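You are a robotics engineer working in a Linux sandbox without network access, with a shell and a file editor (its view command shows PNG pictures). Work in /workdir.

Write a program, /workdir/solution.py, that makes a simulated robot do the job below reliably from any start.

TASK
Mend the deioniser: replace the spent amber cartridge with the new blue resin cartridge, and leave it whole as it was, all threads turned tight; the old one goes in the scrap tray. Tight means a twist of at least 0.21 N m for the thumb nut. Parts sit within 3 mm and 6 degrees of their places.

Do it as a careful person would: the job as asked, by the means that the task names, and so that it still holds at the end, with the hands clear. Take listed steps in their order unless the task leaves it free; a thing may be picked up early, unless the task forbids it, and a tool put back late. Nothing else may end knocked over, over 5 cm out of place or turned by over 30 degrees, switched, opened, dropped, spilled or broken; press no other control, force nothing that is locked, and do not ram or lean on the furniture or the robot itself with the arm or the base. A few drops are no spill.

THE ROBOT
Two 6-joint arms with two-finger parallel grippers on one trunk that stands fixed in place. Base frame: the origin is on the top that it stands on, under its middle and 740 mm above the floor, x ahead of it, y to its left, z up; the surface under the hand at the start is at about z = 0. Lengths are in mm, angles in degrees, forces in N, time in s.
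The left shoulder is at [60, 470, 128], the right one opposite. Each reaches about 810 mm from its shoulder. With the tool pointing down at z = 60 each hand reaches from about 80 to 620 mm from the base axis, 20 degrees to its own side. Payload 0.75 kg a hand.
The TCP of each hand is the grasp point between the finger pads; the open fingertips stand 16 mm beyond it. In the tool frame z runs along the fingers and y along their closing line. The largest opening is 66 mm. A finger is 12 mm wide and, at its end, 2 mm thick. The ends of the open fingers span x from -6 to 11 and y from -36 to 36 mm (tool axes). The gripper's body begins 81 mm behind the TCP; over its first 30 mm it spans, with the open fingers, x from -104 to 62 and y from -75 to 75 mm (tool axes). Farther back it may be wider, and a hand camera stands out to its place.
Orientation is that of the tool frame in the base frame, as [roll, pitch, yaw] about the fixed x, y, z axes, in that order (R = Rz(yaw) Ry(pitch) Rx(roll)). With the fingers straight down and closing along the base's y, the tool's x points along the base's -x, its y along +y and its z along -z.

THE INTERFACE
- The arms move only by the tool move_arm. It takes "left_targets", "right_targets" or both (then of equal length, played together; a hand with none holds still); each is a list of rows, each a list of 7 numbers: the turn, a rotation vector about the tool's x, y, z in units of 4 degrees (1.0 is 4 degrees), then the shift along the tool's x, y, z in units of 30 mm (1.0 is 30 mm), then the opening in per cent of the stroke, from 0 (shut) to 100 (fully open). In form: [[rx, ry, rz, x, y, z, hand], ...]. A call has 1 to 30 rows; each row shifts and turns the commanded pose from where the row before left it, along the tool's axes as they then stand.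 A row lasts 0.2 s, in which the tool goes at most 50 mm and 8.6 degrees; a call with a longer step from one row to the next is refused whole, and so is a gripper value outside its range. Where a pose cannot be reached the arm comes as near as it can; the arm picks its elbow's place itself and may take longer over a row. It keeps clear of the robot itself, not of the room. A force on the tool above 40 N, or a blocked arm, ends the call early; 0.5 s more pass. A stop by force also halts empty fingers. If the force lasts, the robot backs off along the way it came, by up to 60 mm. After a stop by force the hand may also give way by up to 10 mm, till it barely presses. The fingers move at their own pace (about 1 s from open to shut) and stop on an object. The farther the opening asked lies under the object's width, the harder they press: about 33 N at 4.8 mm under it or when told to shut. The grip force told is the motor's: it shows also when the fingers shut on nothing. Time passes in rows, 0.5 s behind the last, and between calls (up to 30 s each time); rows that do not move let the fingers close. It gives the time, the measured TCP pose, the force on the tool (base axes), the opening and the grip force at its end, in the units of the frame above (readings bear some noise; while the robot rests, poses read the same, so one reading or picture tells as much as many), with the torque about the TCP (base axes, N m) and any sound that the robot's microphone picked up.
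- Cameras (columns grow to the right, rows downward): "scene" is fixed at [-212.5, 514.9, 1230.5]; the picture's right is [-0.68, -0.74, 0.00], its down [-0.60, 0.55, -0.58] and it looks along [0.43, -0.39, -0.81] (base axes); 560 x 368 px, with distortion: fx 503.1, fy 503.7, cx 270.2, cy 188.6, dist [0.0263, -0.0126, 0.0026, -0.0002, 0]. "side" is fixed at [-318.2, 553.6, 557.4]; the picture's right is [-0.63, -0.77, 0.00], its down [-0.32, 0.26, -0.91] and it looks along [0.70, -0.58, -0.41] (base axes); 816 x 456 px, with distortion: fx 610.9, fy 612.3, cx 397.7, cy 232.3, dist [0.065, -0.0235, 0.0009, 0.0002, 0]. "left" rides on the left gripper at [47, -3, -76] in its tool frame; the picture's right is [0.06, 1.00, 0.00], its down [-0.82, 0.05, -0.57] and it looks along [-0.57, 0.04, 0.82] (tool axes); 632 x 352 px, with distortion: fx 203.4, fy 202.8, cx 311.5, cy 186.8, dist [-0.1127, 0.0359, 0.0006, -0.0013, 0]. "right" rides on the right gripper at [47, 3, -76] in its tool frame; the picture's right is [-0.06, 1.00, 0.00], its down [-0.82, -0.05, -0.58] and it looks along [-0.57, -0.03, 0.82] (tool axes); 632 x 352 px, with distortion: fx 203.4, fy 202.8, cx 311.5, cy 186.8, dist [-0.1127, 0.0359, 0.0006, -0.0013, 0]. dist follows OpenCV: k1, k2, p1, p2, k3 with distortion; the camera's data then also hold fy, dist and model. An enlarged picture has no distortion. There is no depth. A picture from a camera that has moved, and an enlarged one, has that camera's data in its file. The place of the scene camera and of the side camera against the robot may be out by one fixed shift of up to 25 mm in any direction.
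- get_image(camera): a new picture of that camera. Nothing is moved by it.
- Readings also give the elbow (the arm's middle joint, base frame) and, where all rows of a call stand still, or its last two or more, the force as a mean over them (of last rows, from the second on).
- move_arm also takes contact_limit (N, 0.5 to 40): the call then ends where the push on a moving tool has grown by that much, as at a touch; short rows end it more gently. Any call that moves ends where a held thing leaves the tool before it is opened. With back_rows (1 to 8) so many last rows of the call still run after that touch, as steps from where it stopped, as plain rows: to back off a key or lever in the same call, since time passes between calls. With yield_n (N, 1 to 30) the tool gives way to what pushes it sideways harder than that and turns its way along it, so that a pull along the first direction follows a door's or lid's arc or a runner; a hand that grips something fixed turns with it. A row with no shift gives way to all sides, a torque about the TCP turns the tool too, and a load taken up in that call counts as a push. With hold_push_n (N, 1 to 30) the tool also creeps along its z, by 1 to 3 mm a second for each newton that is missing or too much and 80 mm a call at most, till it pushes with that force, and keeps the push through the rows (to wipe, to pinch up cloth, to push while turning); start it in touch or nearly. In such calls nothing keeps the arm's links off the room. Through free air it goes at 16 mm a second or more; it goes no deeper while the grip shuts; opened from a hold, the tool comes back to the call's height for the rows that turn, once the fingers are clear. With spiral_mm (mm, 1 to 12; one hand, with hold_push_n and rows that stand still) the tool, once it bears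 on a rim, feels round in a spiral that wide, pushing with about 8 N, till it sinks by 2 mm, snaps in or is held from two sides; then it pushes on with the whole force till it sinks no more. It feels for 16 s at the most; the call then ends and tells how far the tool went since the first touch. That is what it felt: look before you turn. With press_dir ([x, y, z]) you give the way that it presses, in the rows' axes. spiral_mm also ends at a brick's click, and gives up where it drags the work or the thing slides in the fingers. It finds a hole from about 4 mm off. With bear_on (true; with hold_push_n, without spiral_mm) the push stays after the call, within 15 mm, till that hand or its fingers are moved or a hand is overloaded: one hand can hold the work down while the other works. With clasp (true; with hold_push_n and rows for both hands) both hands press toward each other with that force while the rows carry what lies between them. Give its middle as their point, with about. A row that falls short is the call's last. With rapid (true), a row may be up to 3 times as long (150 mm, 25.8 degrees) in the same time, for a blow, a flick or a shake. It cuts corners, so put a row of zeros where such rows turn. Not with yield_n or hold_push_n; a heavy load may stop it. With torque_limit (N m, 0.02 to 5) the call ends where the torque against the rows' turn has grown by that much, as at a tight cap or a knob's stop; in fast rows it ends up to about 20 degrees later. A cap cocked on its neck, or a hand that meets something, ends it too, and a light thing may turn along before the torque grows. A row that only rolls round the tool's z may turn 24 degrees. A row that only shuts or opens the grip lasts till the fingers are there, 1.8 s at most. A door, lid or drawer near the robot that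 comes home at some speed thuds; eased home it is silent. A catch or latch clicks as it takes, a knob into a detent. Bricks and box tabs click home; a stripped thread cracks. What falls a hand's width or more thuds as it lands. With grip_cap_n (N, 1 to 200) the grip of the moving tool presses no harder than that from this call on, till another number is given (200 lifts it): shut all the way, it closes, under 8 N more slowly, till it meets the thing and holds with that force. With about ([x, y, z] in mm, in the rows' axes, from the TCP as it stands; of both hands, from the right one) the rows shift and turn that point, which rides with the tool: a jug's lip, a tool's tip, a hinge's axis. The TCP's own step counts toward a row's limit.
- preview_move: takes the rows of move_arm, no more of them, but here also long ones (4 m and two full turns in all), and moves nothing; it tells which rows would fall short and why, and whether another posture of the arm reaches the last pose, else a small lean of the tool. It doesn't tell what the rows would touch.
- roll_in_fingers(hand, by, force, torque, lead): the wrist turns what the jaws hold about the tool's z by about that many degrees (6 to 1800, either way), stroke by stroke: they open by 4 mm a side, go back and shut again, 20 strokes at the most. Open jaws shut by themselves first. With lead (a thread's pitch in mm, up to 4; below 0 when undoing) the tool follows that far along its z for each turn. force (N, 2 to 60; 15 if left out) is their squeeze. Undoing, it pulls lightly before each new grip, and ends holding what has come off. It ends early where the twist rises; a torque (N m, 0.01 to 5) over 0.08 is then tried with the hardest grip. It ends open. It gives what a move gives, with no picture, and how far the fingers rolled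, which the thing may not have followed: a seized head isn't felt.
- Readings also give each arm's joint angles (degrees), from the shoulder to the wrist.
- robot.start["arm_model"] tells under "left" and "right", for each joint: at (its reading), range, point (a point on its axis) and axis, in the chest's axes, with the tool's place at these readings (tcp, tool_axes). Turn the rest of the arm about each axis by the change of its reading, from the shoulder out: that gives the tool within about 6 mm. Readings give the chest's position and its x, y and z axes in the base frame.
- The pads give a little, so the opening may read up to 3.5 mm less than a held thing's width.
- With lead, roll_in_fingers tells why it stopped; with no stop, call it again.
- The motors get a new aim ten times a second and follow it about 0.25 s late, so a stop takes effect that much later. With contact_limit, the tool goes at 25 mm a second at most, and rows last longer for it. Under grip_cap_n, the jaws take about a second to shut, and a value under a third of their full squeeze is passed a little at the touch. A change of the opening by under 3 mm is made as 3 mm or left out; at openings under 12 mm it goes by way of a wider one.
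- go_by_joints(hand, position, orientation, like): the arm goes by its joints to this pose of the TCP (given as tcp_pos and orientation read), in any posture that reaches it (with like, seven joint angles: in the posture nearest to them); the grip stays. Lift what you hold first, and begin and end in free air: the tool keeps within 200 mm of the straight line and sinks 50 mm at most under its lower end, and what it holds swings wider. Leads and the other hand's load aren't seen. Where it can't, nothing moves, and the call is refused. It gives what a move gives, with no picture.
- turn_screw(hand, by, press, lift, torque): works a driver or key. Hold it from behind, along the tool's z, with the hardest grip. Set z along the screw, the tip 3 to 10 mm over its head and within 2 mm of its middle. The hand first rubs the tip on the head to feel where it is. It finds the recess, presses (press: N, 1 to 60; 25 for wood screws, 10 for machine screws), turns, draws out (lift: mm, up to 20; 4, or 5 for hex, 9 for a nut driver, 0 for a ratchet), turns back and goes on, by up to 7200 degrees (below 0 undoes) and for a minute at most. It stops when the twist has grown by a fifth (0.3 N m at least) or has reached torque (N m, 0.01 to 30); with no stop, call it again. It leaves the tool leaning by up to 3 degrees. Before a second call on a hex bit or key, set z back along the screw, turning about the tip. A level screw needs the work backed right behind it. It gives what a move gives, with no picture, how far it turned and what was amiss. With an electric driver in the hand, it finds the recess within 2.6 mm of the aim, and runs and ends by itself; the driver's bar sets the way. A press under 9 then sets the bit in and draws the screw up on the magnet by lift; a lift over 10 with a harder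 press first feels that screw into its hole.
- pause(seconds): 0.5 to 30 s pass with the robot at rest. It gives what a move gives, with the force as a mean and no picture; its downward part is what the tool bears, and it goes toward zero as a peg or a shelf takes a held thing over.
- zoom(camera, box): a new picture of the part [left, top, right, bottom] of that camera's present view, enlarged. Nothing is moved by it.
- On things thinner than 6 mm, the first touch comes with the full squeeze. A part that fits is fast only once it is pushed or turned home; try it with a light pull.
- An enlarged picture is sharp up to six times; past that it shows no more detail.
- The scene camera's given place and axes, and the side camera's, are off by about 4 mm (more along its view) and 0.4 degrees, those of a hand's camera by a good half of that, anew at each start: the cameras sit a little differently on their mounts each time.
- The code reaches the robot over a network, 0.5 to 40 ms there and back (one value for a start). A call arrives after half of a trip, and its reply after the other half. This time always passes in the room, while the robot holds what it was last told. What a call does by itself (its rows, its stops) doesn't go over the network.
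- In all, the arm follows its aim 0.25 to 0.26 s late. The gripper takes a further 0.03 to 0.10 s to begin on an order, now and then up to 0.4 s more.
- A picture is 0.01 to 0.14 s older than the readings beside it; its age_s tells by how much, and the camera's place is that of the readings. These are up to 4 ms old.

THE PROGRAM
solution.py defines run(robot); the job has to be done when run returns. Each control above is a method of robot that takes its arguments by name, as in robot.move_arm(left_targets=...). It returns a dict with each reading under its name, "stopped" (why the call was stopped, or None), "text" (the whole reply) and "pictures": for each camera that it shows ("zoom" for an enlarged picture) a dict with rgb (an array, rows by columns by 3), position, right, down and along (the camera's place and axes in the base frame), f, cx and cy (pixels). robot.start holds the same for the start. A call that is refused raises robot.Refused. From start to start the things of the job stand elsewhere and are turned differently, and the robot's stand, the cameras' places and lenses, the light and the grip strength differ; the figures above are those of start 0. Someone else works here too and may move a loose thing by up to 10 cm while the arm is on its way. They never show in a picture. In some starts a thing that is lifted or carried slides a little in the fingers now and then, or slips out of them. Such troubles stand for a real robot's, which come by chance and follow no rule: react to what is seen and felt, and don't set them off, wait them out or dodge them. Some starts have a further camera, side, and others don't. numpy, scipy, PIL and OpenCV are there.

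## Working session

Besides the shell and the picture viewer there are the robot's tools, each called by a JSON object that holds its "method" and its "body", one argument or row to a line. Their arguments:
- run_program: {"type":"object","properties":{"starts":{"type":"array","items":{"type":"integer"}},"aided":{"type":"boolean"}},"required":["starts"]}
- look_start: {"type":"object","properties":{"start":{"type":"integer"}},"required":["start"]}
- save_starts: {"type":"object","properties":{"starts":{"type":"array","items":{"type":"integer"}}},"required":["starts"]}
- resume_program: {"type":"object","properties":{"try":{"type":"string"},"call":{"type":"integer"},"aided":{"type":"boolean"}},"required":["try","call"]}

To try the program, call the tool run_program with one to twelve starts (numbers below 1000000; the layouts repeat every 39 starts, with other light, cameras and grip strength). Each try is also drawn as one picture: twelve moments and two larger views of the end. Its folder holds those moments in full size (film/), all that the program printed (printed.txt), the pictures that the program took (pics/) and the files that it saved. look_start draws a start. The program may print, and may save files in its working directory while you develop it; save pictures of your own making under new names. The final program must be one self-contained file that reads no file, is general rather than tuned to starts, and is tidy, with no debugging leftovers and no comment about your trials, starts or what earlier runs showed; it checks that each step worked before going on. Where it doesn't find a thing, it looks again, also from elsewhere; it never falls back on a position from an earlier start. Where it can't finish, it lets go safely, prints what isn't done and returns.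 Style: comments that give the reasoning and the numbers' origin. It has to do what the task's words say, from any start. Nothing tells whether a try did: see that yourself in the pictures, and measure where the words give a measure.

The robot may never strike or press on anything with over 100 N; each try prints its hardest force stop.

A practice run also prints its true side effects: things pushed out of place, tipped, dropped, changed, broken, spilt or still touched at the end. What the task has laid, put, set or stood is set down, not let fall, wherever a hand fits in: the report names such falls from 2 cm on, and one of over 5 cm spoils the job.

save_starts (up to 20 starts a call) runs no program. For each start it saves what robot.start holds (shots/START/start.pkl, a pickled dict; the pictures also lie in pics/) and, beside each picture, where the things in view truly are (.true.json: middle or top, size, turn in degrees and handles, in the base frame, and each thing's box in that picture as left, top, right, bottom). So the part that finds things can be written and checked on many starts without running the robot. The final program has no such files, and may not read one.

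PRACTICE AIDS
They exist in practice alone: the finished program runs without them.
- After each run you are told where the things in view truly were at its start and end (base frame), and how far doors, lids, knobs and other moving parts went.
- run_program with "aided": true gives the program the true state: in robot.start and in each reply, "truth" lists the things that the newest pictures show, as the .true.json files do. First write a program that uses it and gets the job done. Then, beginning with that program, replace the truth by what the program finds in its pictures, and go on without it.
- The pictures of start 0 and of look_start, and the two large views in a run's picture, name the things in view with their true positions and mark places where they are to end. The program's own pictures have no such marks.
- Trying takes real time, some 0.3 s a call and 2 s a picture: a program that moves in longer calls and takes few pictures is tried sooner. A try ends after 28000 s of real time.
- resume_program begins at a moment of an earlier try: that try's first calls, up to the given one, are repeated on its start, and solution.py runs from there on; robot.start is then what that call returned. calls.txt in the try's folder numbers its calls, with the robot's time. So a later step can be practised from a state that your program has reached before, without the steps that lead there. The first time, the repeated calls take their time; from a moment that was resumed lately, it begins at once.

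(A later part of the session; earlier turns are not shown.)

```bash
cd /workdir; cat src/a_*.py src/b_*.py
```

```text
"""Mend the deioniser: swap the spent amber cartridge for the blue one.

The left arm does the whole job. It takes off the thumb nuts, the sleeves and the head and sets them
on free table, moves the seal from the amber cartridge to the blue one (which comes without), stands
the amber one in the scrap tray and the blue one in the cup, and builds the rest up again.

Every place comes from the hand camera: known shapes are fitted to the edges in its pictures. The same
fits calibrate the arm, whose readings are some degrees off. Units are mm, N and N m; angles are in
radians inside, and in degrees where a name or a comment says so. Poses are 4 x 4 matrices.
"""
import itertools
from collections import namedtuple

import cv2
import numpy as np
from numpy.linalg import inv, norm, solve
from scipy.spatial.transform import Rotation


class Trouble(Exception):
    """A step cannot be done."""


# ---------------------------------------------------------------- poses

def rotation(vector):
    return cv2.Rodrigues(np.array(vector, float))[0]


def rotvec(R):
    return Rotation.from_matrix(R).as_rotvec()


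def frame(R=np.eye(3), p=(0, 0, 0)):
    T = np.eye(4)
    T[:3, :3], T[:3, 3] = R, p
    return T


def at(x, y, z=0, yaw=0):
    """An upright pose; yaw in degrees."""
    return frame(rotation([0, 0, np.radians(yaw)]), [x, y, z])


def pitch(degrees):
    return frame(rotation([0, np.radians(degrees), 0]))


def hand_pose(p, yaw, lean=0):
    """Fingers down at p, the camera looking towards yaw; lean swings the fingertips that way (degrees)."""
    return at(*p, yaw) @ pitch(180 - lean)


def heading(T):
    """The yaw of an upright pose or a hand pose, in degrees."""
    return np.degrees(np.arctan2(-T[0, 1], T[1, 1]))


def wrap(degrees):
    return (degrees + 180) % 360 - 180


def apply(T, points):
    return np.asarray(points, float) @ T[:3, :3].T + T[:3, 3]


def unit(v):
    return v / np.maximum(norm(v, axis=-1, keepdims=True), 1e-9)


def gap(A, B):
    """Shift and turn that take B to A, in base axes."""
    return np.r_[A[:3, 3] - B[:3, 3], rotvec(A[:3, :3] @ B[:3, :3].T)]


def nudge(T, step):
    return frame(rotation(step[3:]) @ T[:3, :3], T[:3, 3] + step[:3])


def raised(T, dz):
    return at(0, 0, dz) @ T


def levelled(T):
    """T with its z axis set exactly up, down or level, whichever is nearest."""
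    axis = T[:3, 2]
    rest = unit(axis * ([0, 0, 1] if abs(axis[2]) > .7 else [1, 1, 0]))
    return nudge(T, np.r_[0, 0, 0, unit(np.cross(axis, rest)) * np.arccos(min(1, axis @ rest))])


def twist(step, centre):
    """The motion that turns by step[3:] about centre and shifts by step[:3]."""
    R = rotation(step[3:])
    return frame(R, centre - R @ centre + step[:3])


# ---------------------------------------------------------------- the parts

# Colours are multiples of the table's grey, which takes out the light and the camera's colour cast.
TABLE, BRASS, SLATE, BEIGE, BLACK, WHITE, STEEL, AMBER, BLUE, RED, HOLE = np.array([
    (1, 1, 1), (.95, .68, .18), (.48, .51, .56), (1.1, 1.08, .98), (.27, .27, .27), (1.25, 1.25, 1.25),
    (.85, .85, .87), (1.3, .75, .2), (.35, .45, 1.15), (.85, .22, .18), (.2, .2, .2)])


def can(radius, z0, z1, colour, x=0, y=0):
    return 'can', np.array([x, y, (z0 + z1) / 2]), np.array([radius, radius, (z1 - z0) / 2]), colour


def box(length, width, z0, z1, colour):
    return 'box', np.array([0, 0, (z0 + z1) / 2]), np.array([length / 2, width / 2, (z1 - z0) / 2]), colour


def cartridge(colour):
    return [can(20, 0, 11, WHITE), can(19.95, 11, 59.4, colour), can(20, 59.4, 69.5, WHITE),
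            can(6.95, 69.5, 83.2, WHITE)]


# Outlines as the cameras see them, measured by triangulation; z = 0 is each part's underside.
SHAPES = {
    'base': [box(239.2, 83.9, 1, 22, BEIGE)] + [can(3.9, 22, 133.5, STEEL, x) for x in (-100, 100)]
            + [can(24.15, 22, 32.1, BLACK, x) for x in (-58, 0, 58)],
    'carbon': cartridge(BLACK), 'fine': cartridge(WHITE), 'amber': cartridge(AMBER), 'blue': cartridge(BLUE),
    'seal': [can(13.5, 0, 5, RED), can(7.5, 4.9, 5.02, HOLE)],
    'head': [box(229.6, 41.6, .4, 16, SLATE)],
    'sleeve': [can(9.8, 0, 9.8, STEEL), can(5.4, 9.7, 9.82, HOLE)],
    'nut': [can(8.5, 0, 5.3, BRASS), can(14.95, 5.3, 16, BRASS), can(4.2, 15.9, 16.02, HOLE)],
    'tray': [box(89, 123, 1, 23, RED), box(73, 139, 1, 23, RED)] + [can(8, 1, 23, RED, x, y) for x in (-36.5, 36.5) for y in (-61.5, 61.5)],
}
# Where each part belongs in the frame of the base: x runs from the carbon to the fine filter cartridge.
HOME = {
    'base': at(0, 0), 'carbon': at(-58, 0, 22), 'fine': at(58, 0, 22), 'amber': at(0, 0, 22), 'blue': at(0, 0, 22),
    'seal 1': at(-58, 0, 92), 'seal': at(0, 0, 92), 'seal 2': at(58, 0, 92), 'head': at(0, 0, 97),
    'sleeve 1': at(-100, 0, 113), 'sleeve 2': at(100, 0, 113), 'nut 1': at(-100, 0, 123), 'nut 2': at(100, 0, 123),
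}
SEAL_ON_CARTRIDGE = [can(13.5, 69.5, 75, RED)]
ROD_TOP, CUP_TOP, SPIGOT_TOP, SHOULDER_OF_CARTRIDGE = 134, 32, 84, 70


def kind(name):
    return name.split()[0]


def shape(name):
    return SHAPES[kind(name)]


def height(name):
    return max(centre[2] + half[2] for _, centre, half, _ in shape(name))


def distance(points, parts):
    """How far each point is from the nearest of parts, a list of (solids, pose); below 0 inside."""
    nearest = np.full(points.shape[:-1], np.inf)
    for solids, T in parts:
        local = apply(inv(T), points)
        for form, centre, half, _ in solids:
            d = abs(local - centre) - half
            if form == 'can':
                d = np.stack([norm((local - centre)[..., :2], axis=-1) - half[0], d[..., 2]], -1)
            nearest = np.minimum(nearest, norm(np.maximum(d, 0), axis=-1) + np.minimum(d.max(-1), 0))
    return nearest


# ---------------------------------------------------------------- seeing

# Brightness, red against green, yellow against blue.
OPPONENT = np.array([[.33, .33, .33], [1, -1, 0], [.5, .5, -1]])
# One finger as two convex pieces, in tool axes, y counted from its pad: (x, z, (y, y)).
FINGER = [np.array([(x, y, z) for x, z, ys in piece for y in ys], float) for piece in (
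    [(8.6, 17.1, (0, 2)), (-1.2, 17.1, (0, 2)), (19, -36, (5, 26)), (19, -55, (6, 26)), (-27, -53, (6.5, 24))],
    [(19, -36, (6, 24)), (27, -42, (6, 25)), (30, -62, (6, 26)), (-27, -53, (6.5, 24)), (-30, -70, (7, 24)),
     (19, -72, (6, 24))])]
# The outline of a fingertip against the table, from its outer flank round to its inner one.
FINGERTIP = np.array([(15, 16.3, -15), (8.6, 1.9, 17.1), (8, -.07, 17.1), (-1.15, -.14, 17.05), (-12.6, 3.06, -14.4)])


class View:
    """A picture with its camera."""

    def __init__(self, picture, grey=None):
        rgb = np.asarray(picture['rgb'], float)
        self.size = np.array(rgb.shape[1::-1])
        axes = np.c_[picture['right'], picture['down'], picture['along']]
        self.pose = frame(Rotation.from_matrix(axes).as_matrix(), picture['position'])
        self.f = np.array([picture['f'], picture.get('fy', picture['f'])])
        self.centre = np.array([picture['cx'], picture['cy']])
        self.lens = np.array(picture.get('dist', [0] * 5), float)
        if grey is None:  # most of what is bright and has no colour is table
            pixels = rgb.reshape(-1, 3)[::7]
            level = pixels.mean(1)
            plain = (np.ptp(pixels, axis=1) < .25 * level) & (level > np.percentile(level, 55))
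            grey = np.median(pixels[plain] if plain.any() else pixels, 0)
        self.grey, self.zoom = grey, 1
        self.image = cv2.GaussianBlur((rgb / grey @ OPPONENT.T).astype(np.float32), (0, 0), .7)
        self.free = np.ones(rgb.shape[:2], np.uint8)

    def project(self, points):
        c = apply(inv(self.pose), points)
        x, y = (np.clip(c[..., i] / np.maximum(c[..., 2], 1e-3), -2.5, 2.5) for i in (0, 1))
        k1, k2, p1, p2, k3 = self.lens
        r = x * x + y * y
        g = 1 + r * (k1 + r * (k2 + r * k3))
        bent = np.stack([x * g + 2 * p1 * x * y + p2 * (r + 2 * x * x), y * g + p1 * (r + 2 * y * y) + 2 * p2 * x * y], -1)
        return bent * self.f + self.centre

    def hide_fingers(self, width):
        """Mask the fingers; the pose must be that in the tool frame."""
        for side, piece in itertools.product((-1, 1), FINGER):
            P = (piece + [0, width / 2, 0]) * [1, side, 1]
            P = np.concatenate([P[:, None] * t + P * (1 - t) for t in (.15, .3, .5)]).reshape(-1, 3)  # the lens bends edges
            cv2.fillConvexPoly(self.free, cv2.convexHull(np.round(self.project(P)).astype(np.int32)), 0)
        side = 2 * int(.012 * self.f[0]) + 3  # about 1 mm more at the fingertips
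        self.free = cv2.erode(self.free, np.ones((side, side), np.uint8))

    def sample(self, uv):
        uv = uv.astype(np.float32)
        return cv2.remap(self.image, uv[..., 0], uv[..., 1], cv2.INTER_LINEAR, borderMode=cv2.BORDER_REPLICATE)

    def sees(self, uv, border=3):
        inside = ((uv > border) & (uv < self.size - 1 - border)).all(-1)
        uv = np.clip(uv, 0, self.size - 1).astype(int)
        return inside & (self.free[uv[..., 1], uv[..., 0]] > 0)


def cast(parts, eye, points):
    """Range and colour of what a ray from eye towards each point meets first."""
    rays = unit(points - eye)
    nearest, colours = np.full(len(points), np.inf), np.tile(TABLE, (len(points), 1))
    for solids, T in parts:
        origin, d = apply(inv(T), eye), rays @ T[:3, :3]
        d = np.where(abs(d) < 1e-9, 1e-9, d)
        for form, centre, half, colour in solids:
            o = origin - centre
            near, far = np.sort([(-half - o) / d, (half - o) / d], 0)
            if form == 'can':
                a, b = (d[:, :2] ** 2).sum(1), d[:, :2] @ o[:2]
                square = b * b - a * (o[:2] @ o[:2] - half[0] ** 2)
                root = np.sqrt(np.maximum(square, 0))
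                wall, leave = (-b - root) / a, np.where(square > 0, (-b + root) / a, -1)
            else:
                wall, leave = near[:, :2].max(1), far[:, :2].min(1)
            t = np.maximum(wall, near[:, 2])
            hit = (t < np.minimum(leave, far[:, 2])) & (t > 0) & (t < nearest)
            nearest[hit] = t[hit]
            colours[hit] = colour * np.where(wall[hit] > near[hit, 2], .8, 1)[:, None]  # walls get less light
    return nearest, colours


def outline(solid, eye, step):
    """Points on a solid's edges and silhouette, and the edge's direction at each."""
    form, centre, half, _ = solid
    points, ways, lines = [], [], []
    if form == 'can':
        a = np.linspace(0, 2 * np.pi, int(np.clip(2 * np.pi * half[0] / step, 12, 72)), endpoint=False)
        for z in (-1, 1):
            points.append(half * np.c_[np.cos(a), np.sin(a), 0 * a + z])
            ways.append(np.c_[-np.sin(a), np.cos(a), 0 * a])
        o = eye - centre
        if norm(o[:2]) > 1.05 * half[0]:
            for a in np.arctan2(o[1], o[0]) + np.array([-1, 1]) * np.arccos(half[0] / norm(o[:2])):
                lines.append([half * [np.cos(a), np.sin(a), z] for z in (-1, 1)])
    else:
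        for k, a, b in itertools.product(range(3), (-1, 1), (-1, 1)):
            lines.append([half * np.roll([end, a, b], k) for end in (-1, 1)])
    for a, b in lines:
        n = int(min(norm(b - a) / step, 60))
        points.append(a + (b - a) * (np.arange(n)[:, None] + .5) / max(n, 1))
        ways.append(np.tile(unit(b - a), (n, 1)))
    return np.concatenate(points) + centre, np.concatenate(ways)


def part_edges(view, parts, others):
    """The edges of parts that the view should show: points, ways along and across, and the step in colour.

    The last array marks edges that the light may turn either way: weak ones, and those of metal and of holes.
    """
    eye = view.pose[:3, 3]
    P, along, either = [], [], []
    for solids, T in parts:
        local = apply(inv(T), eye)
        for solid in solids:
            points, ways = outline(solid, local, 5 * norm(local - solid[1]) / view.f[0])  # every 5 px
            P.append(apply(T, points))
            along.append(ways @ T[:3, :3].T)
            either.append([any(solid[3] is colour for colour in (BRASS, STEEL, HOLE))] * len(points))
    P, along, either = map(np.concatenate, (P, along, either))
    keep = view.sees(view.project(P)) & ((P - eye) @ view.pose[:3, 2] > 15)
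    P, along, either = P[keep], along[keep], either[keep]
    reach, across = norm(P - eye, axis=1), unit(np.cross(along, P - eye))
    wide = 2.5 * reach[:, None] / view.f[0]  # an edge with another within 2.5 px is too blurred to use
    ranges, colours = cast(parts + others, eye, np.concatenate([P + o * across for o in (-wide, -.2, .2, wide)]))
    ranges, colours = ranges.reshape(4, -1), colours.reshape(4, -1, 3) @ OPPONENT.T
    before, step, behind = np.diff(colours, axis=0)
    size = norm(step, axis=1)
    keep = (ranges[1:3].max(0) > reach - 1) & (size > .09) & (norm(before, axis=1) + norm(behind, axis=1) < size / 2)
    return P[keep], along[keep], across[keep], step[keep], (either | (size < .45))[keep]


def finger_edges(view, motion):
    """The same for the two fingertips, which are dark against the table."""
    P, along, inner = [], [], []
    for side in (-1, 1):
        corners = (FINGERTIP + [0, view.width / 2, 0]) * [1, side, 1]
        for a, b, t in ((1, 0, np.linspace(.05, .9, 20)), (2, 3, np.linspace(.2, .8, 6)), (3, 4, np.linspace(.05, .95, 20))):
            P.append(corners[a] + np.outer(t, corners[b] - corners[a]))
            along.append(np.tile(unit(corners[b] - corners[a]), (len(t), 1)))
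            inner.append(np.tile([2, side * (view.width / 2 + 4), 2], (len(t), 1)))
    P, inner = apply(motion, np.concatenate(P)), apply(motion, np.concatenate(inner))
    along = np.concatenate(along) @ motion[:3, :3].T
    across = unit(np.cross(along, P - view.pose[:3, 3]))
    across *= np.sign(((P - inner) * across).sum(1))[:, None]
    keep = view.sees(view.project(P))
    return P[keep], along[keep], across[keep], np.tile([.6, 0, 0], (keep.sum(), 1)), np.zeros(keep.sum(), bool)


def match(view, P, along, across, step, either, reach):
    """Search up to reach px across each edge for its step in colour: normals, offsets and weights."""
    uv = view.project(P)
    tangent = unit(view.project(P + .1 * along) - uv)
    normal = tangent[:, ::-1] * [1, -1]
    normal *= np.sign(((view.project(P + .1 * across) - uv) * normal).sum(1))[:, None]
    offsets = np.arange(-reach - 2, reach + 3.)
    line = uv[:, None] + offsets[:, None] * normal[:, None]
    colours = sum(view.sample(line + k * tangent[:, None]) for k in (-1.5, 0, 1.5)) / 3
    change = (colours[:, 2:] - colours[:, :-2]) / 2 * view.sees(line[:, 1:-1], 1)[..., None]
    slope = np.where(either[:, None], norm(change, axis=2), np.einsum('ijk,ik->ij', change, unit(step)))
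    size, middle = np.where(either, .3, norm(step, axis=1)), slope[:, 1:-1]
    peaks = (middle >= slope[:, :-2]) & (middle > slope[:, 2:])
    merit = np.minimum(middle / (.02 + .1 * size[:, None]), 1.3) * peaks * np.exp(-.7 * (offsets[2:-2] / reach) ** 2)
    best = merit.argmax(1)
    a, b, c = (slope[np.arange(len(P)), best + k] for k in range(3))
    found = (merit.max(1) > 0) & (b > .008 + .035 * size)  # well above the grain
    offset = offsets[best + 2] + .5 * (a - c) / np.minimum(a - 2 * b + c, -1e-6)
    return normal, np.where(found, offset, 0), found * np.clip(b / .07, 0, 1)


class Fit:
    """The small motion about centre that lays edges(view, motion) on the pictures.

    prior is that motion's covariance beforehand, cov afterwards; score is the share of the edge points
    that the pictures bear out. The search narrows from pass to pass and drops what does not agree.
    Reaches and offsets are in pixels of the picture as it is before any enlarging. The outline may look
    larger or smaller by swell mm; blur does that to a small part, and it must not be taken for range.
    """

    def __init__(self, views, edges, centre, prior, reaches, swell=.01):
        self.step, self.cov, self.score, self.count = np.zeros(6), prior, 0, 0
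        self.motion, stiffness = np.eye(4), np.pad(inv(prior), (0, 1))
        stiffness[6, 6] = swell ** -2
        for reach in reaches:
            rows = []
            for view in views:
                P, *rest = edges(view, self.motion)
                if len(P):
                    normal, offset, weight = match(view, P, *rest, round(reach * view.zoom))
                    G = np.stack([((view.project(P + .05 * e) - view.project(P)) * normal).sum(1) / .05 for e in np.eye(3)], 1)
                    out = P - apply(self.motion, centre)
                    grow = (G * out).sum(1) / norm(out, axis=1).mean()
                    rows.append(np.c_[np.c_[G, np.cross(out, G), grow, offset] / view.zoom, weight])
            if not rows:
                self.score = self.count = 0
                return
            rows = np.concatenate(rows)
            J, offset, weight, d = rows[:, :7], rows[:, 7], rows[:, 8], np.zeros(7)
            for scale in np.geomspace(reach, max(.6, reach / 4), 5):
                w = weight / (1 + ((offset - J @ d) / scale) ** 2) ** 2 / (1.4 + scale) ** 2
                H = J.T @ (J * w[:, None]) + stiffness
                d = solve(H, J.T @ (w * offset) - stiffness[:, :6] @ self.step)
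            self.step = np.r_[self.step[:3] + d[:3], rotvec(rotation(d[3:6]) @ rotation(self.step[3:]))]
            agree = (weight > 0) & (abs(offset - J @ d) < 1.1)
            self.motion, self.cov, self.score, self.count = twist(self.step, centre), inv(H)[:6, :6], agree.mean(), agree.sum()


def fit_parts(views, parts, others, centre, prior, reaches, swell=.01):
    return Fit(views, lambda view, motion: part_edges(view, [(solids, motion @ T) for solids, T in parts], others),
               centre, prior, reaches, swell)


def spread(shift, degrees, T=np.eye(4)):
    """Covariance of a small motion, from standard deviations along and about the axes of T."""
    B = np.kron(np.eye(2), T[:3, :3]) * np.r_[shift, np.radians(degrees)]
    return B @ B.T


# ---------------------------------------------------------------- searching

def overhead(view, z, centre, radius, cell):
    """The picture laid on the level plane at z: the grid's points, their colours and which are in sight."""
    steps = np.arange(-radius, radius + cell / 2, cell)
    grid = np.stack(np.meshgrid(steps + centre[0], steps + centre[1], [z], indexing='ij'), -1)[:, :, 0]
    uv = view.project(grid)
    return grid, view.sample(uv), view.sees(uv)


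def likeness(colours, colour):
    """1 where the colour is the same, falling to 0; brightness counts little, since shade changes it."""
    wanted, level = OPPONENT @ colour, np.maximum(colours[..., 0], .05)
    hue = norm(colours[..., 1:] / level[..., None] - wanted[1:] / wanted[0], axis=-1)
    return np.exp(-(hue / (.07 + .4 * norm(wanted[1:] / wanted[0]))) ** 2 - (np.log(level / wanted[0]) / .55) ** 2)


def patches(view, parts, others, centre, radius, count):
    """The best few poses on the table at which the biggest solid of each part covers a patch of its colour."""
    marks = [(max(solids, key=lambda solid: solid[2].prod()), T) for solids, T in parts]
    cell = np.clip(marks[0][0][2][1] / 6, 1.5, 4)
    span = int(max(half.max() + norm(apply(T, c)[:2]) for (_, c, half, _), T in marks) / cell) + 4
    steps = cell * np.arange(-span, span + 1)
    yaws = range(0, 180, 5 if marks[0][0][0] == 'box' or marks[1:] else 30 if abs(marks[0][1][2, 2]) < .7 else 180)
    responses = 0
    for solid, T in marks:
        z, colour = apply(T, solid[1])[2], solid[3]
        grid, colours, seen = overhead(view, z, centre, radius, cell)
        if colour is STEEL:  # steel mirrors the table's grey, so only its edges tell
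            like = np.minimum(np.hypot(*np.gradient(colours[..., 0])) / .08, 1)
        else:
            like = likeness(colours, colour)
        seen &= like > .1
        if others:
            seen[seen] = cast(others, view.pose[:3, 3], grid[seen])[0] > norm(grid[seen] - view.pose[:3, 3], axis=1) + 3
        like *= seen
        plan = np.stack(np.meshgrid(steps, steps, [z], indexing='ij'), -1)[:, :, 0]
        d = [distance(plan, [([solid], at(0, 0, 0, yaw) @ T)]) for yaw in yaws]
        kernels = [(k < 0) / (k < 0).sum() - (abs(k / cell - 1.5) < 1.5) / (abs(k / cell - 1.5) < 1.5).sum() for k in d]
        responses = responses + np.array([cv2.filter2D(like.astype(np.float32), -1, kernel) for kernel in kernels])
    response = responses.max(0)
    for _ in range(count):
        i, j = np.unravel_index(response.argmax(), response.shape)
        if response[i, j] < .05:
            return
        yield at(*grid[i, j, :2], 0, yaws[responses[:, i, j].argmax()])
        response[norm(grid - grid[i, j], axis=-1) < 2 * marks[0][0][2][1]] = 0


class Floor:
    """A map of the table in front of the arm: how far each spot is from anything that is not known."""
    CENTRE, RADIUS, CELL = (300, 190), 400, 4

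    def __init__(self, views, known):
        bare = False
        for view in views:
            level, eye = np.maximum(view.image[..., 0], .05), view.pose[:3, 3]
            slope = np.hypot(*np.gradient(cv2.GaussianBlur(np.log(level), (0, 0), .8)))
            plain = (slope < .022) & (norm(view.image[..., 1:], axis=-1) < .1 * level) & (level > .5)  # shadows are soft
            self.grid, _, seen = overhead(view, 0, self.CENTRE, self.RADIUS, self.CELL)
            plain = cv2.remap(plain.astype(np.float32), view.project(self.grid).astype(np.float32), None, cv2.INTER_LINEAR) > .5
            plain &= seen & (norm((self.grid - eye)[..., :2], axis=-1) < .9 * eye[2])  # a flat view blurs too much
            # Plain faces of things are small; only a stretch that is plain 44 mm across counts as table.
            disc = cv2.getStructuringElement(cv2.MORPH_ELLIPSE, (11, 11))
            bare = bare | cv2.morphologyEx(plain.astype(np.uint8), cv2.MORPH_OPEN, disc)
        bare |= distance(self.grid + [0, 0, 10], known) < 20
        _, labels, stats, _ = cv2.connectedComponentsWithStats(bare)
        bare &= stats[labels, cv2.CC_STAT_AREA] * self.CELL ** 2 > 100 ** 2
        self.field = self.CELL * (cv2.distanceTransform(bare, cv2.DIST_L2, 3) - cv2.distanceTransform(1 - bare, cv2.DIST_L2, 3))

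    def room(self, points):
        """The distance from what is not known, below 0 over it."""
        i = np.clip(np.round((points[..., :2] - self.grid[0, 0, :2]) / self.CELL).astype(int), 0, len(self.grid) - 1)
        return self.field[i[..., 0], i[..., 1]]
```

```bash
cd /workdir; cat src/c_arm.py
```

```text
# ---------------------------------------------------------------- the arm

JOINTS = [0, 1, 3, 4, 5, 6]  # the third of the seven readings is no joint
PADS = np.array([0, 0, 12.])  # where the pads take a small part, in tool axes
ROLL = 160  # the wrist rolls 175 degrees either way; the rest is left for its offset and for corrections
# What the filter estimates, with its spread at the start: the offsets of the six joints, the sag of
# three, the table's height and slope, the tool's offset, a rest that is good only near one pose, and
# x, y and yaw of the deioniser.
UNKNOWN = np.r_[np.radians([.5, .6, .6, 2.5, 2.5, 2.5, .3, .3, .3]), 1.5, np.radians([.2, .2]),
                .5, .5, 1, np.radians([.3] * 3), .4, .4, .4, np.radians([.12] * 3), 1, 1, .01]
LOCAL, DEVICE = slice(18, 24), slice(24, 27)
# A joint stops short of its aim by its friction; this much the stopping place varies from move to move.
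SCATTER = np.radians([.09, .15, .17, .1, .13, .11])


class Arm:
    """The left arm: its true pose from readings and pictures, and moves that allow for sag and friction."""

    def __init__(self, robot):
        self.robot = robot
        model, chest = robot.start['arm_model']['left'], np.array(robot.start['chest position'])
        self.axes = unit(np.array(model['axis'], float)[JOINTS])
        self.points = np.array(model['point'])[JOINTS] + chest
        self.zero, self.limits = np.radians(model['at'])[JOINTS], np.radians(model['range'])[JOINTS]
        self.tool = frame(Rotation.from_matrix(np.transpose(model['tool_axes'])).as_matrix(), model['tcp'] + chest)
        self.shoulder = self.points[1]
        self.state, self.cov, self.origin = np.zeros(len(UNKNOWN)), np.diag(UNKNOWN ** 2), np.eye(4)
        self.mount, self.whole, self.opening = np.eye(4), None, 66
        # Per joint: how its sag differs from the usual one, and its friction as a multiple of the usual one.
        self.habit = np.tile([0., 1], (6, 1))
        self.habit_cov = np.tile(np.diag([np.radians(.3), .25]) ** 2, (6, 1, 1))
        self.read = None
        self.take(robot.start)
        self.command = self.read

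    # -- where it is

    def take(self, reply):
        read = frame(Rotation.from_euler('xyz', reply['left_orientation'], degrees=True).as_matrix(), reply['left_tcp_pos'])
        if self.read is not None:  # what was learnt about one pose fades with the way from it
            moved = gap(read, self.read)
            keep = np.exp(-norm(moved[:3]) / 150 - norm(moved[3:]) / 1.5)
            self.state[LOCAL] *= keep
            self.cov[LOCAL] *= keep
            self.cov[:, LOCAL] *= keep
            self.cov[LOCAL, LOCAL] += np.diag(UNKNOWN[LOCAL] ** 2) * (1 - keep ** 2)
            self.habit_cov[:, 0, 0] += np.radians(norm(moved[:3]) / 800 + norm(moved[3:]) / 12) ** 2 + 1e-7
        self.read, self.reply = read, reply
        self.q = self.solve(read, np.radians(reply['left_joint angles'])[JOINTS], lambda q: self.chain(q)[0])
        self.width, self.torque = reply['left_grip_width'], reply['left_wrist_torque'][2]
        self.push = reply.get('left_mean force', reply['left_wrist_force'])[2]

    def chain(self, q):
        """Tool pose and Jacobian as the robot reckons them."""
        G, axes, points = np.eye(4), [], []
        for axis, point, angle in zip(self.axes, self.points, q - self.zero):
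            axes.append(G[:3, :3] @ axis)
            points.append(apply(G, point))
            R = rotation(axis * angle)
            G = G @ frame(R, point - R @ point)
        T = G @ self.tool
        return T, np.c_[np.cross(axes, T[:3, 3] - np.array(points)), axes].T

    def true(self, q=None, state=None):
        """The tool's true pose at the readings q."""
        q, x = self.q if q is None else q, self.state if state is None else state
        offsets = x[:6].copy()
        offsets[[1, 2, 4]] += x[6:9] * (self.chain(q)[1][2, [1, 2, 4]] + [300, 250, 0]) / 300  # sag goes with the lever
        table = twist(np.r_[0, 0, x[9:12], 0], np.array([280., 200, 0]))
        return nudge(table @ self.chain(q + offsets)[0] @ twist(x[12:18], np.zeros(3)), x[LOCAL])

    def solve(self, T, q, pose):
        for _ in range(30):
            step = solve(self.chain(q)[1], gap(T, pose(q)))
            q = q + step * min(1, .3 / (abs(step).max() + 1e-9))
            if abs(step).max() < 5e-5:
                return q
        raise Trouble('a place is out of reach')

    def aim(self, T, near=None):
        """The readings at which the tool truly is at T."""
        return self.solve(T, self.q if near is None else near, self.true)

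    def bearing(self, p):
        return np.degrees(np.arctan2(p[1] - self.shoulder[1], p[0] - self.shoulder[0]))

    def radius(self, p):
        return norm(np.asarray(p)[..., :2] - self.shoulder[:2], axis=-1)

    def headroom(self, T):
        """How much higher than T the hand can go.

        The wrist lies 201 mm behind the TCP; the arm is 606 mm long up to it and needs some bend.
        """
        wrist = apply(T, [0, 0, -201])
        return np.sqrt(max(598 ** 2 - self.radius(wrist) ** 2, 0)) + self.shoulder[2] - wrist[2]

    def reaches(self, T):
        """Whether T is neither too far nor too near, and within the wrist's ranges.

        The wrist bends by 126 degrees at most. It has to stay bent downwards: straight, it would flip over.
        """
        wrist = apply(T, [0, 0, -201]) - self.shoulder
        rise = np.arctan2(wrist[2], norm(wrist[:2])) - np.arccos(min(1, norm(wrist) / 606))
        x, y = unit(wrist[:2])
        forearm = np.array([x * np.cos(rise), y * np.cos(rise), np.sin(rise)])
        hinge = np.cross(forearm, T[:3, 2])
        return (self.headroom(T) > 0 and norm(wrist[:2]) > 125 and forearm @ T[:3, 2] > np.cos(np.radians(120))
                and hinge @ [-y, x, 0] > .15 and unit(hinge) @ T[:3, 1] > np.cos(np.radians(ROLL)))

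    # -- calibration by pictures

    def anchor(self, T):
        """Start the estimate of the deioniser's place afresh at T."""
        self.origin = T
        self.state[DEVICE] = self.cov[DEVICE] = self.cov[:, DEVICE] = 0
        self.cov = self.loosened(15, 5)

    def loosened(self, shift, degrees):
        """The covariance if the deioniser may have moved by so much."""
        cov = self.cov.copy()
        cov[DEVICE, DEVICE] += np.diag([shift, shift, np.radians(degrees)]) ** 2
        return cov

    def device(self, state=None):
        x, y, yaw = (self.state if state is None else state)[DEVICE]
        return nudge(self.origin, np.array([x, y, 0, 0, 0, yaw]))

    def picture(self, around=None):
        """A view of the hand camera, enlarged about a point in tool axes if one is given."""
        if around is None:
            view = self.whole = View(self.robot.get_image(camera='left')['pictures']['left'])
        else:
            half = np.array([115, 65])
            self.whole.pose = self.whole.local
            corner = np.clip(self.whole.project(np.array(around, float)) - half, 0, self.whole.size - 2 * half)
            reply = self.robot.zoom(camera='left', box=[int(v) for v in np.r_[corner, corner + 2 * half]])
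            view = View(reply['pictures']['zoom'], self.whole.grey)
            view.zoom = view.f[0] / self.whole.f[0]
        view.pose = view.local = self.mount @ inv(self.read) @ view.pose
        view.q, view.width = self.q, self.width
        return view

    def look(self, close=None, whole=True):
        """Views in the base frame: the whole picture, and an enlarged one about the point close."""
        views = [self.picture()] if whole else []
        if close is not None:
            views.append(self.picture(apply(inv(self.true()), close)))
        for view in views:
            view.pose = view.local
            view.hide_fingers(self.width)
        return self.placed(views)

    def placed(self, views):
        for view in views:
            view.pose = self.true(view.q) @ view.local
        return views

    def calibrate_camera(self):
        """The camera sits up to 5 mm off its place on the hand; the fingertips show by how much."""
        views = []
        for opening in (30, 66):
            self.grip(opening)
            views += [self.picture(), self.picture([0, 0, 0])]
        for view in views:
            view.pose = view.local
        fit = Fit(views, finger_edges, views[0].local[:3, 3], spread([2.5] * 3, [.3] * 3), (14, 9, 5, 3, 2, 2))
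        if fit.score > .5:
            self.mount = inv(fit.motion) @ self.mount
        return fit.score > .5

    def sight(self, views, parts, others, reaches, pushed=None):
        """Fit the deioniser, given as parts in its own frame, to views taken at one pose.

        With pushed, a shift on the table, it is taken to have moved by about that much.
        """
        q, start, cov = views[0].q, self.state.copy(), self.cov
        if pushed is not None:
            start[DEVICE], cov = start[DEVICE] + [*pushed, 0], self.loosened(5, 2)
        tool, thing = self.true(q), self.device(start)

        def apparent(state):
            motion = tool @ inv(self.true(q, state)) @ self.device(state) @ inv(thing)
            return gap(motion @ tool, tool)
        H = np.transpose([apparent(start + 1e-3 * step) / (1e-3 * step.max()) for step in np.diag(UNKNOWN)])
        prior = H @ cov @ H.T
        fit = fit_parts(self.placed(views), [(solids, thing @ T) for solids, T in parts], others, tool[:3, 3], prior, reaches)
        gain = cov @ H.T @ inv(prior)  # a Kalman step shares the fit out between the deioniser's place and the arm's errors
        cov = cov - gain @ (prior - fit.cov) @ gain.T
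        fit.estimate = start + gain @ fit.step, (cov + cov.T) / 2
        return fit

    # -- moving

    def usual(self, q):
        """Each joint's usual sag and friction, as lags behind its aim; the shoulder's grow with the reach."""
        r = self.radius(self.chain(q)[0][:3, 3])
        return np.radians([[0, .9 - .0037 * r, 0, .15, 0, 0], [.3, max(.3, .0016 * r), .42, .18, .15, .3]]).T

    def sag(self, q):
        return self.usual(q)[:, 0] + self.habit[:, 0]

    def friction(self, q):
        return self.usual(q)[:, 1] * self.habit[:, 1]

    def play(self, poses, openings=None, **options):
        """Command poses, one a row. The robot takes shifts to 0.1 mm, so the same rounding is kept here."""
        rows, trail = [], [self.command]
        for T, opening in zip(poses, openings or [self.opening] * len(poses)):
            step = inv(trail[-1]) @ T
            turn, shift = np.round(np.degrees(rotvec(step[:3, :3])), 2), np.round(step[:3, 3], 1)
            rows.append([*turn / 4, *shift / 30, opening / .66])
            trail.append(trail[-1] @ frame(rotation(np.radians(turn)), shift))
        self.take(self.robot.move_arm(left_targets=np.clip(rows, -100, 100).tolist(), **options))
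        self.command, self.opening, stopped = trail[-1], opening, self.reply['stopped']
        if stopped:  # the command then lies on the rows' line, as far along as the tool got
            way = [nudge(a, gap(b, a) * t) for a, b in zip(trail, trail[1:]) for t in np.linspace(0, 1, 25)]
            self.command = min(way, key=lambda T: norm(gap(T, self.read) * [1, 1, 1, 100, 100, 100]))
            self.habit_cov[:, 0, 0] += np.radians(.5) ** 2
        return stopped

    def send(self, aims, free=True, ways=None):
        """Command joint aims. After a move through free air, learn from the joints that moved in ways."""
        poses = []
        for T in [self.chain(aim)[0] for aim in aims]:
            last = poses[-1] if poses else self.command
            step = gap(T, last)
            n = int(max(norm(step[:3]) / 48, np.degrees(norm(step[3:])) / 8.4)) + 1  # a row's limits
            poses += [nudge(last, step * (i + 1) / n) for i in range(n)]
        for i in range(0, len(poses), 30):
            stopped = self.play(poses[i:i + 30])
            if stopped:
                raise Trouble(stopped)
        if free and ways is not None:
            usual = self.usual(self.q)
            for j in np.flatnonzero(ways):
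                h, P = np.array([1, ways[j] * usual[j, 1]]), self.habit_cov[j]
                gain = P @ h / (h @ P @ h + SCATTER[j] ** 2)
                self.habit[j] += gain * (aims[-1][j] - self.q[j] - usual[j, 0] - h @ self.habit[j])
                self.habit_cov[j] = P - np.outer(gain, h @ P)

    def follow(self, path, free=True):
        """Go along true poses; each joint is aimed ahead by its sag and, the way it moves, its friction."""
        joints = [self.q]
        for T in path:
            joints.append(self.aim(T, joints[-1]))
        last, joints = joints[-1], np.clip(joints, self.limits[:, 0] + .03, self.limits[:, 1] - .03)
        if (joints[-1] != last).any():
            raise Trouble('a place is out of reach')
        ways = np.sign(np.diff(joints, axis=0)) * (np.ptp(joints, axis=0) > np.radians(.15))
        aims = [q + self.sag(q) + way * self.friction(q) for q, way in zip(joints[1:], ways)]
        steady = (joints[-1] - joints[max(0, len(joints) - 5)]) * ways[-1] > np.radians(.6)
        self.send(aims, free, ways[-1] * steady)

    def glide(self, T, step=12, free=True):
        """Go straight to T in rows of step mm."""
        start = self.true()
        way = gap(T, start)
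        n = int(max(norm(way[:3]) / step, np.degrees(norm(way[3:])) / 6)) + 1
        self.follow([nudge(start, way * (i + 1) / n) for i in range(n)], free)

    def settle(self, T, point, tolerance, yaw_degrees, tries, tilt_degrees=.9):
        """Bring a point of the tool within tolerance of where T has it; needs 8 mm of room to the sides.

        A stuck joint cannot creep, it jumps by 0.3 degrees or so. So those joints that can best mend the
        error back off upwards and come again, while the others are left stuck where they are.
        """
        scale = 1 / np.r_[tolerance, tolerance, 2, np.radians([tilt_degrees, tilt_degrees, yaw_degrees])]
        for _ in range(tries):
            now, J = self.true(), self.chain(self.q)[1]
            error = scale * np.r_[apply(T, point) - apply(now, point), gap(T, now)[3:]]
            if max(norm(error[:2]), abs(error[2]), norm(error[3:5]), abs(error[5])) < 1:
                return True
            A = scale[:, None] * np.r_[J[:3] + np.cross(J[3:].T, now[:3, :3] @ point).T, J[3:]]

            def plan(chosen):
                step = np.linalg.lstsq(A * chosen, error, rcond=None)[0] * chosen
                return ((error - A @ step) ** 2).sum() + .6 * ((A * SCATTER * chosen) ** 2).sum(), step, chosen
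            _, step, chosen = min((plan(np.array(c)) for c in itertools.product((0, 1), repeat=6) if any(c)), key=lambda p: p[0])
            aim, friction = self.q + step + self.sag(self.q), self.friction(self.q) * chosen
            back = (np.radians(.6) + 2 * friction) * chosen
            self.send([aim - back, aim - back, aim + (friction - back) / 2, aim + friction], ways=chosen)
        return False

    def above(self, T, depth):
        """The pose from which a plunge by depth ends at T."""
        q = self.aim(T)
        q[1] += depth / self.chain(q)[1][2, 1]
        return self.true(q)

    def plunge(self, depth, clear=3, force=7):
        """Go down by depth (up, if below 0) or till something holds with about that force; tells how far.

        Only the shoulder turns. It is about as high as the work, so the way is nearly vertical, and the
        other joints stay stuck and add no error. Its spring gives 0.35 degrees per N m. The first clear
        mm go in one step.
        """
        q, start, way = self.q, self.true()[2, 3], np.sign(depth)
        lever, friction = -self.chain(q)[1][2, 1], self.friction(q)[1]
        aim = q + self.sag(q)
        aim[1] += way * (friction + min(abs(depth), clear) / lever)
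        for _ in range(40):
            self.send([aim, aim])
            gone = way * (start - self.true()[2, 3])
            behind = way * (aim[1] - self.q[1] - self.sag(q)[1]) - friction
            if (gone > abs(depth) - .7 or way * self.push > force + 3
                    or behind > friction / 2 + np.radians(.35e-3 * force * lever)):
                break
            aim[1] += way * np.clip(abs(depth) - gone, 1.5, 2.5) / lever
        return gone

    def roll(self, degrees, dz=0, step=24, **options):
        """Turn about the fingers' axis, clockwise seen from above, and go dz along it."""
        n = int(abs(degrees) / step) + 1
        return self.play([self.command @ at(0, 0, dz * (i + 1) / n, degrees * (i + 1) / n) for i in range(n)], **options)

    def clear_other_hand(self):
        """Move the right hand out to its own side, level, if it is near the left one's work."""
        start = self.robot.start
        way = np.array([0, -400 - start['right_tcp_pos'][1], 0])
        if way[1] < -50:
            n = int(norm(way) / 30) + 1
            shift = Rotation.from_euler('xyz', start['right_orientation'], degrees=True).inv().apply(way) / n / 30
            self.take(self.robot.move_arm(right_targets=[[0, 0, 0, *shift, 100]] * n))

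    def relax(self):
        """Aim each joint where it stands, so that the tool neither presses nor springs when it lets go."""
        self.send([self.q + self.sag(self.q)])

    def grip(self, opening, force=None):
        options = {} if force is None else {'grip_cap_n': force}
        self.play([self.command] * 3, [opening] * 3, **options)
        self.habit_cov[1:3, 0, 0] += np.radians(.15) ** 2  # the load may change
```

```bash
cd /workdir; cat src/d_bench.py
```

```text
# ---------------------------------------------------------------- the bench

# The underside of the gripper's body and its rim 30 mm farther back, from the data sheet, and the wrist.
BODY = np.array([(x, y, z) for x in np.linspace(-104, 62, 12) for y in np.linspace(-75, 75, 11) for z in (-81, -111)
                 if z == -81 or x in (-104, 62) or abs(y) == 75]
                + list(itertools.product((-50, 50), (-50, 0, 50), (-145, -175, -205))))
# Standpoints for the first look (x, y, yaw, lean) at z = 300, over all that stands on the table. Two
# places, since a cartridge seen from straight above hides its colour; the second list is for looking again.
SURVEY = ([(230, 340, -15, -15), (230, 340, -15, 12), (250, 120, 10, 12), (250, 120, 10, -15)],
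          [(220, 60, -60, 15), (300, 200, -20, 25), (340, 380, 20, 20), (300, 260, -150, 5)])


def fingers(opening):
    corners = [(piece + [0, opening / 2, 0]) * [1, side, 1] for piece in FINGER for side in (-1, 1)]
    return np.concatenate([(P[:, None] * t + P * (1 - t))[np.triu_indices(len(P))] for P in corners for t in (.3, .7)])


def tips(T):
    """The height of the lowest point of the fingertips, which touch down 18.4 mm beyond the TCP."""
    return apply(T, [(8.6, 0, 18.4), (-1.2, 0, 18.4)])[:, 2].min()


def rim(name, step=12):
    """Points on a part's edges, in its own frame."""
    return np.concatenate([outline(solid, solid[1], step)[0] for solid in shape(name)])


def extent(name, T):
    """The heights of a part's lowest and highest point."""
    z = apply(T, rim(name, 3))[:, 2]
    return z.min(), z.max()


def middle(name, T):
    return apply(T, [0, 0, height(name) / 2])


def laid(name, T):
    """The pose in which a part turned like T comes to rest on the table, with its middle over the origin."""
    T = levelled(T)
    return at(*-middle(name, T)[:2], -extent(name, T)[0]) @ T


class Bench:
    """What is where, kept up to date by looking, and the ways between."""

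    def __init__(self, robot):
        self.arm = Arm(robot)
        self.mounted = {name: T for name, T in HOME.items() if name != 'blue'}  # in the frame of the base
        self.loose = {}  # in the robot's frame
        self.held, self.hold = None, None  # a name, and its pose in the tool frame
        self.floor, self.seal_rides = None, False

    def pose(self, name):
        if name == self.held:
            return self.arm.true() @ self.hold
        return self.loose[name] if name in self.loose else self.arm.device() @ self.mounted[name]

    def solids(self, name):
        return shape(name) + SEAL_ON_CARTRIDGE * (name == 'blue' and self.seal_rides)

    def parts(self, *without):
        return [(self.solids(name), self.pose(name)) for name in [*self.mounted, *self.loose, self.held] if name not in (None, *without)]

    # -- finding

    def survey(self):
        """Find the deioniser, the new cartridge and the tray, calibrate the arm and map the free table."""
        arm, views = self.arm, []
        arm.clear_other_hand()
        if not (arm.calibrate_camera() or arm.calibrate_camera()):
            raise Trouble('the hand camera does not show the fingertips')
        for standpoints in SURVEY:
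            for x, y, yaw, lean in standpoints:
                self.travel(hand_pose([x, y, 300], yaw, lean))
                views += arm.look()
            fixed = [View(arm.robot.get_image(camera=name)['pictures'][name])
                     for name in ('scene', 'side') if name in arm.robot.start['pictures']]
            if not self.calibrate(self.search('base', views + fixed, Floor.CENTRE, Floor.RADIUS), views):
                continue
            for name in ('blue', 'tray'):
                found = (self.search(name, arm.placed(views), Floor.CENTRE, Floor.RADIUS)
                         or self.search(name, fixed, Floor.CENTRE, Floor.RADIUS))
                if found:
                    self.loose[name] = found[0]
            if len(self.loose) == 2:
                self.floor = Floor(views, self.parts())
                return
        raise Trouble('the deioniser, the blue cartridge and the tray were not all found')

    def marks(self):
        """The parts by whose colours the deioniser is told from above."""
        names = ('head', 'nut 1', 'nut 2') if 'head' in self.mounted else ('seal 1', 'seal 2')
        return [(shape(name), self.mounted[name]) for name in names if name in self.mounted]

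    def assembly(self):
        return [(self.solids(name), T) for name, T in self.mounted.items()]

    def search(self, name, views, centre, radius, rests=(np.eye(4),), least=.5):
        """Poses, the likeliest first, at which a patch of colour and the edges both show a thing in one of rests."""
        whole = name == 'base'
        others = [] if whole else self.parts(name)
        prior = spread([10, 10, 8], [2, 2, 5]) if whole else spread([10, 10, 1], [.5, .5, 10])
        found = []
        for view, rest in itertools.product(views, rests):
            parts = self.assembly() if whole else [(self.solids(name), rest)]
            for place in patches(view, self.marks() if whole else parts, others, centre, radius, 1 if whole else 4):
                if kind(name) in ('blue', 'amber') and rest[2, 2] > .7:  # the colour shows on the wall that faces the camera
                    place = at(*(place[:2, 3] + 12 * unit(place[:2, 3] - view.pose[:2, 3])))
                if not (whole or self.borne(name, place @ rest)):
                    continue
                for turn in range(0, 360, 180 if whole else 30 if abs(rest[2, 2]) < .7 else 360):
                    T = place @ at(0, 0, 0, turn)
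                    fit = fit_parts([view], [(solids, T @ P) for solids, P in parts], others, T[:3, 3], prior, (10, 6, 4, 3))
                    T = at(*(fit.motion @ T)[:2, 3], 0, heading(fit.motion @ T)) @ rest
                    if fit.score > least and fit.count > 12 and (whole or self.borne(name, T)):
                        found.append((fit.count * fit.score, T))
        return [T for _, T in sorted(found, key=lambda item: -item[0])]

    def borne(self, name, T):
        """Whether a part at T is outside of the others, with the table or one of them under it."""
        others, point, low = self.parts(name), middle(name, T), extent(name, T)[0]
        return distance(point, others) > 2 and (low < 5 or distance(np.r_[point[:2], low - 6], others) < 3)

    def calibrate(self, places, views):
        """Look at the deioniser from both sides; its known shape shows how the hand truly stands."""
        arm = self.arm
        for place in places[:3]:
            arm.anchor(place)
            seen = 0
            for side in (90, -90, 45, -135):
                T = self.viewpoint(apply(arm.device(), [0, 0, 100]), 160, heading(arm.device()) + side)
                self.travel(T)
                views += arm.look()
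                seen += self.sight(views[-1:], (16, 10, 6, 3, 3)) if seen else self.regain(views[-1:])
                if seen == 2:
                    return True
        return False

    def viewpoint(self, target, far, yaw):
        """A reachable pose near that yaw, with target in the camera's clear strip, far mm beyond the TCP."""
        def pose(turn, lean):
            # The strip's middle is 11 degrees off the fingers' axis; a held part hides that, but not what is beside it.
            x, y = np.array([.12, .55] if self.held else [.2, 0]) * (far + 76)
            return hand_pose(target, yaw + turn, lean) @ at(x - 47, y, -far)
        options = sorted(itertools.product(range(-180, 180, 20), (12, 0, -12, 24)), key=lambda o: abs(o[0]) + 2 * abs(o[1] - 12))
        for T in itertools.starmap(pose, options):
            if self.reaches(T) and self.clearance(T) > 15:
                return T
        raise Trouble('there is no place to look from')

    def sight(self, views, reaches=(7, 4, 2, 2)):
        """Bring the arm's calibration and the deioniser's place up to date, if the views show it about as expected.

        It stands free, and turning a nut can drag it. So unless the fit is a clear one, places around are tried too.
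        """
        arm, parts, others = self.arm, self.assembly(), self.parts(*self.mounted)
        best = arm.sight(views, parts, others, reaches)
        if best.score < .72:
            fit = max((arm.sight(views, parts, others, (12, 7, 4, 2, 2), pushed) for pushed in itertools.product((0, -6, 6), repeat=2)),
                      key=lambda fit: fit.score * fit.count)
            if fit.score * fit.count > 1.15 * best.score * best.count:
                best = fit
        if best.score > .55 and best.count > 60:
            arm.state, arm.cov = best.estimate
            arm.placed(views)
            return True
        return False

    def regain(self, views):
        """Find the deioniser afresh, near where it was thought to be."""
        before = self.arm.device()
        for T in self.search('base', views[:1], before[:2, 3], 130):
            self.arm.anchor(T)
            if self.sight(views, (16, 10, 6, 3, 3)):
                return True
        self.arm.anchor(before)
        return False

    def examine(self, name, views, shift, degrees, reaches=(9, 6, 4, 2, 2), farther=()):
        """The pose at which the views show a part, given how far it may be from the expected one; or None.

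        Unless the first fit is a clear one, the fit is also started from the poses farther.
        """
        prior, others = spread(shift, degrees, self.arm.true() if name == self.held else np.eye(4)), self.parts(name)
        best, merit = None, 0
        for i, T in enumerate([self.pose(name), *farther]):
            fit = fit_parts(views, [(self.solids(name), T)], others, middle(name, T), prior, reaches, .25)
            if fit.score > .5 and fit.count > 12 and fit.score * fit.count > merit:
                best, merit = fit.motion @ T, fit.score * fit.count * 1.1  # a later one has to be clearly better
                if i == 0 and fit.score > .62:
                    break
        return best

    # -- getting about

    def clearance(self, T, opening=66, ignore=()):
        """How far the hand at T, with what it holds, is from the things on the table."""
        points = [BODY, fingers(opening)] + ([apply(self.hold, rim(self.held))] if self.held else [])
        points = apply(T, np.concatenate(points))
        nearest = distance(points, self.parts(self.held, *ignore)).min()
        if self.floor:  # what is not known is taken to rise like the instruction board: by 1.9 to 1, up to 240
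            high = points[(points[:, 2] > 60) | (np.arange(len(points)) < len(BODY))]
            nearest = min(nearest, np.maximum(self.floor.room(high) + high[:, 2] / 1.9, high[:, 2] - 240).min())
        return nearest

    def posture(self, T):
        """Place, tilt and the wrist's roll of a hand pose. Ways run straight in these, so never past the roll's end."""
        tilt = unit(np.cross([0, 0, -1], T[:3, 2])) * np.arccos(min(1, -T[2, 2]))
        return np.r_[T[:3, 3], tilt, wrap(heading(frame(rotation(-tilt)) @ T) - self.arm.bearing(T[:3, 3]))]

    def reaches(self, T):
        return self.arm.reaches(T) and abs(self.posture(T)[6]) < ROLL

    def way(self, a, b):
        """Poses from one posture to another, 30 mm or 7 degrees apart, kept off the shoulder and within reach."""
        arm, d = self.arm, b - a
        n = int(max(norm(d[:3]) / 30, np.degrees(norm(d[3:6])) / 5, abs(d[6]) / 7) + .98)
        nearest = min(180, arm.radius(a), arm.radius(b))
        poses = []
        for c in np.linspace(a, b, n + 1)[1:]:
            c[:2] = arm.shoulder[:2] + (c[:2] - arm.shoulder[:2]) * max(1, nearest / arm.radius(c))
            T = nudge(hand_pose(c[:3], c[6] + arm.bearing(c)), np.r_[0, 0, 0, c[3:6]])
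            poses.append(raised(T, min(0, arm.headroom(T))))
        return poses

    def travel(self, T):
        """Up, across and down to T, at the lowest height that clears everything by 20 mm."""
        arm, now = self.arm, self.arm.true()
        a, b = self.posture(now), self.posture(T)
        ways = []
        for z in np.arange(0, 240, 15) + max(a[2], b[2]):
            up, over = np.r_[a[:2], z, a[3:]], np.r_[b[:2], z, b[3:]]
            across = self.way(up, over)
            room = min([self.clearance(P, arm.width) for P in across[:-1] if self.floor] + [20])
            ways.append((room, -z, up, across, over))
            if room == 20:
                break
        room, _, up, across, over = max(ways, key=lambda way: way[:2])
        if room < 3:
            raise Trouble('there is no free way for the hand')
        up[2], over[2] = min(up[2], a[2] + max(0, arm.headroom(now))), min(over[2], b[2] + arm.headroom(T))
        arm.follow(self.way(a, up) + across + self.way(over, b) or [T])
```

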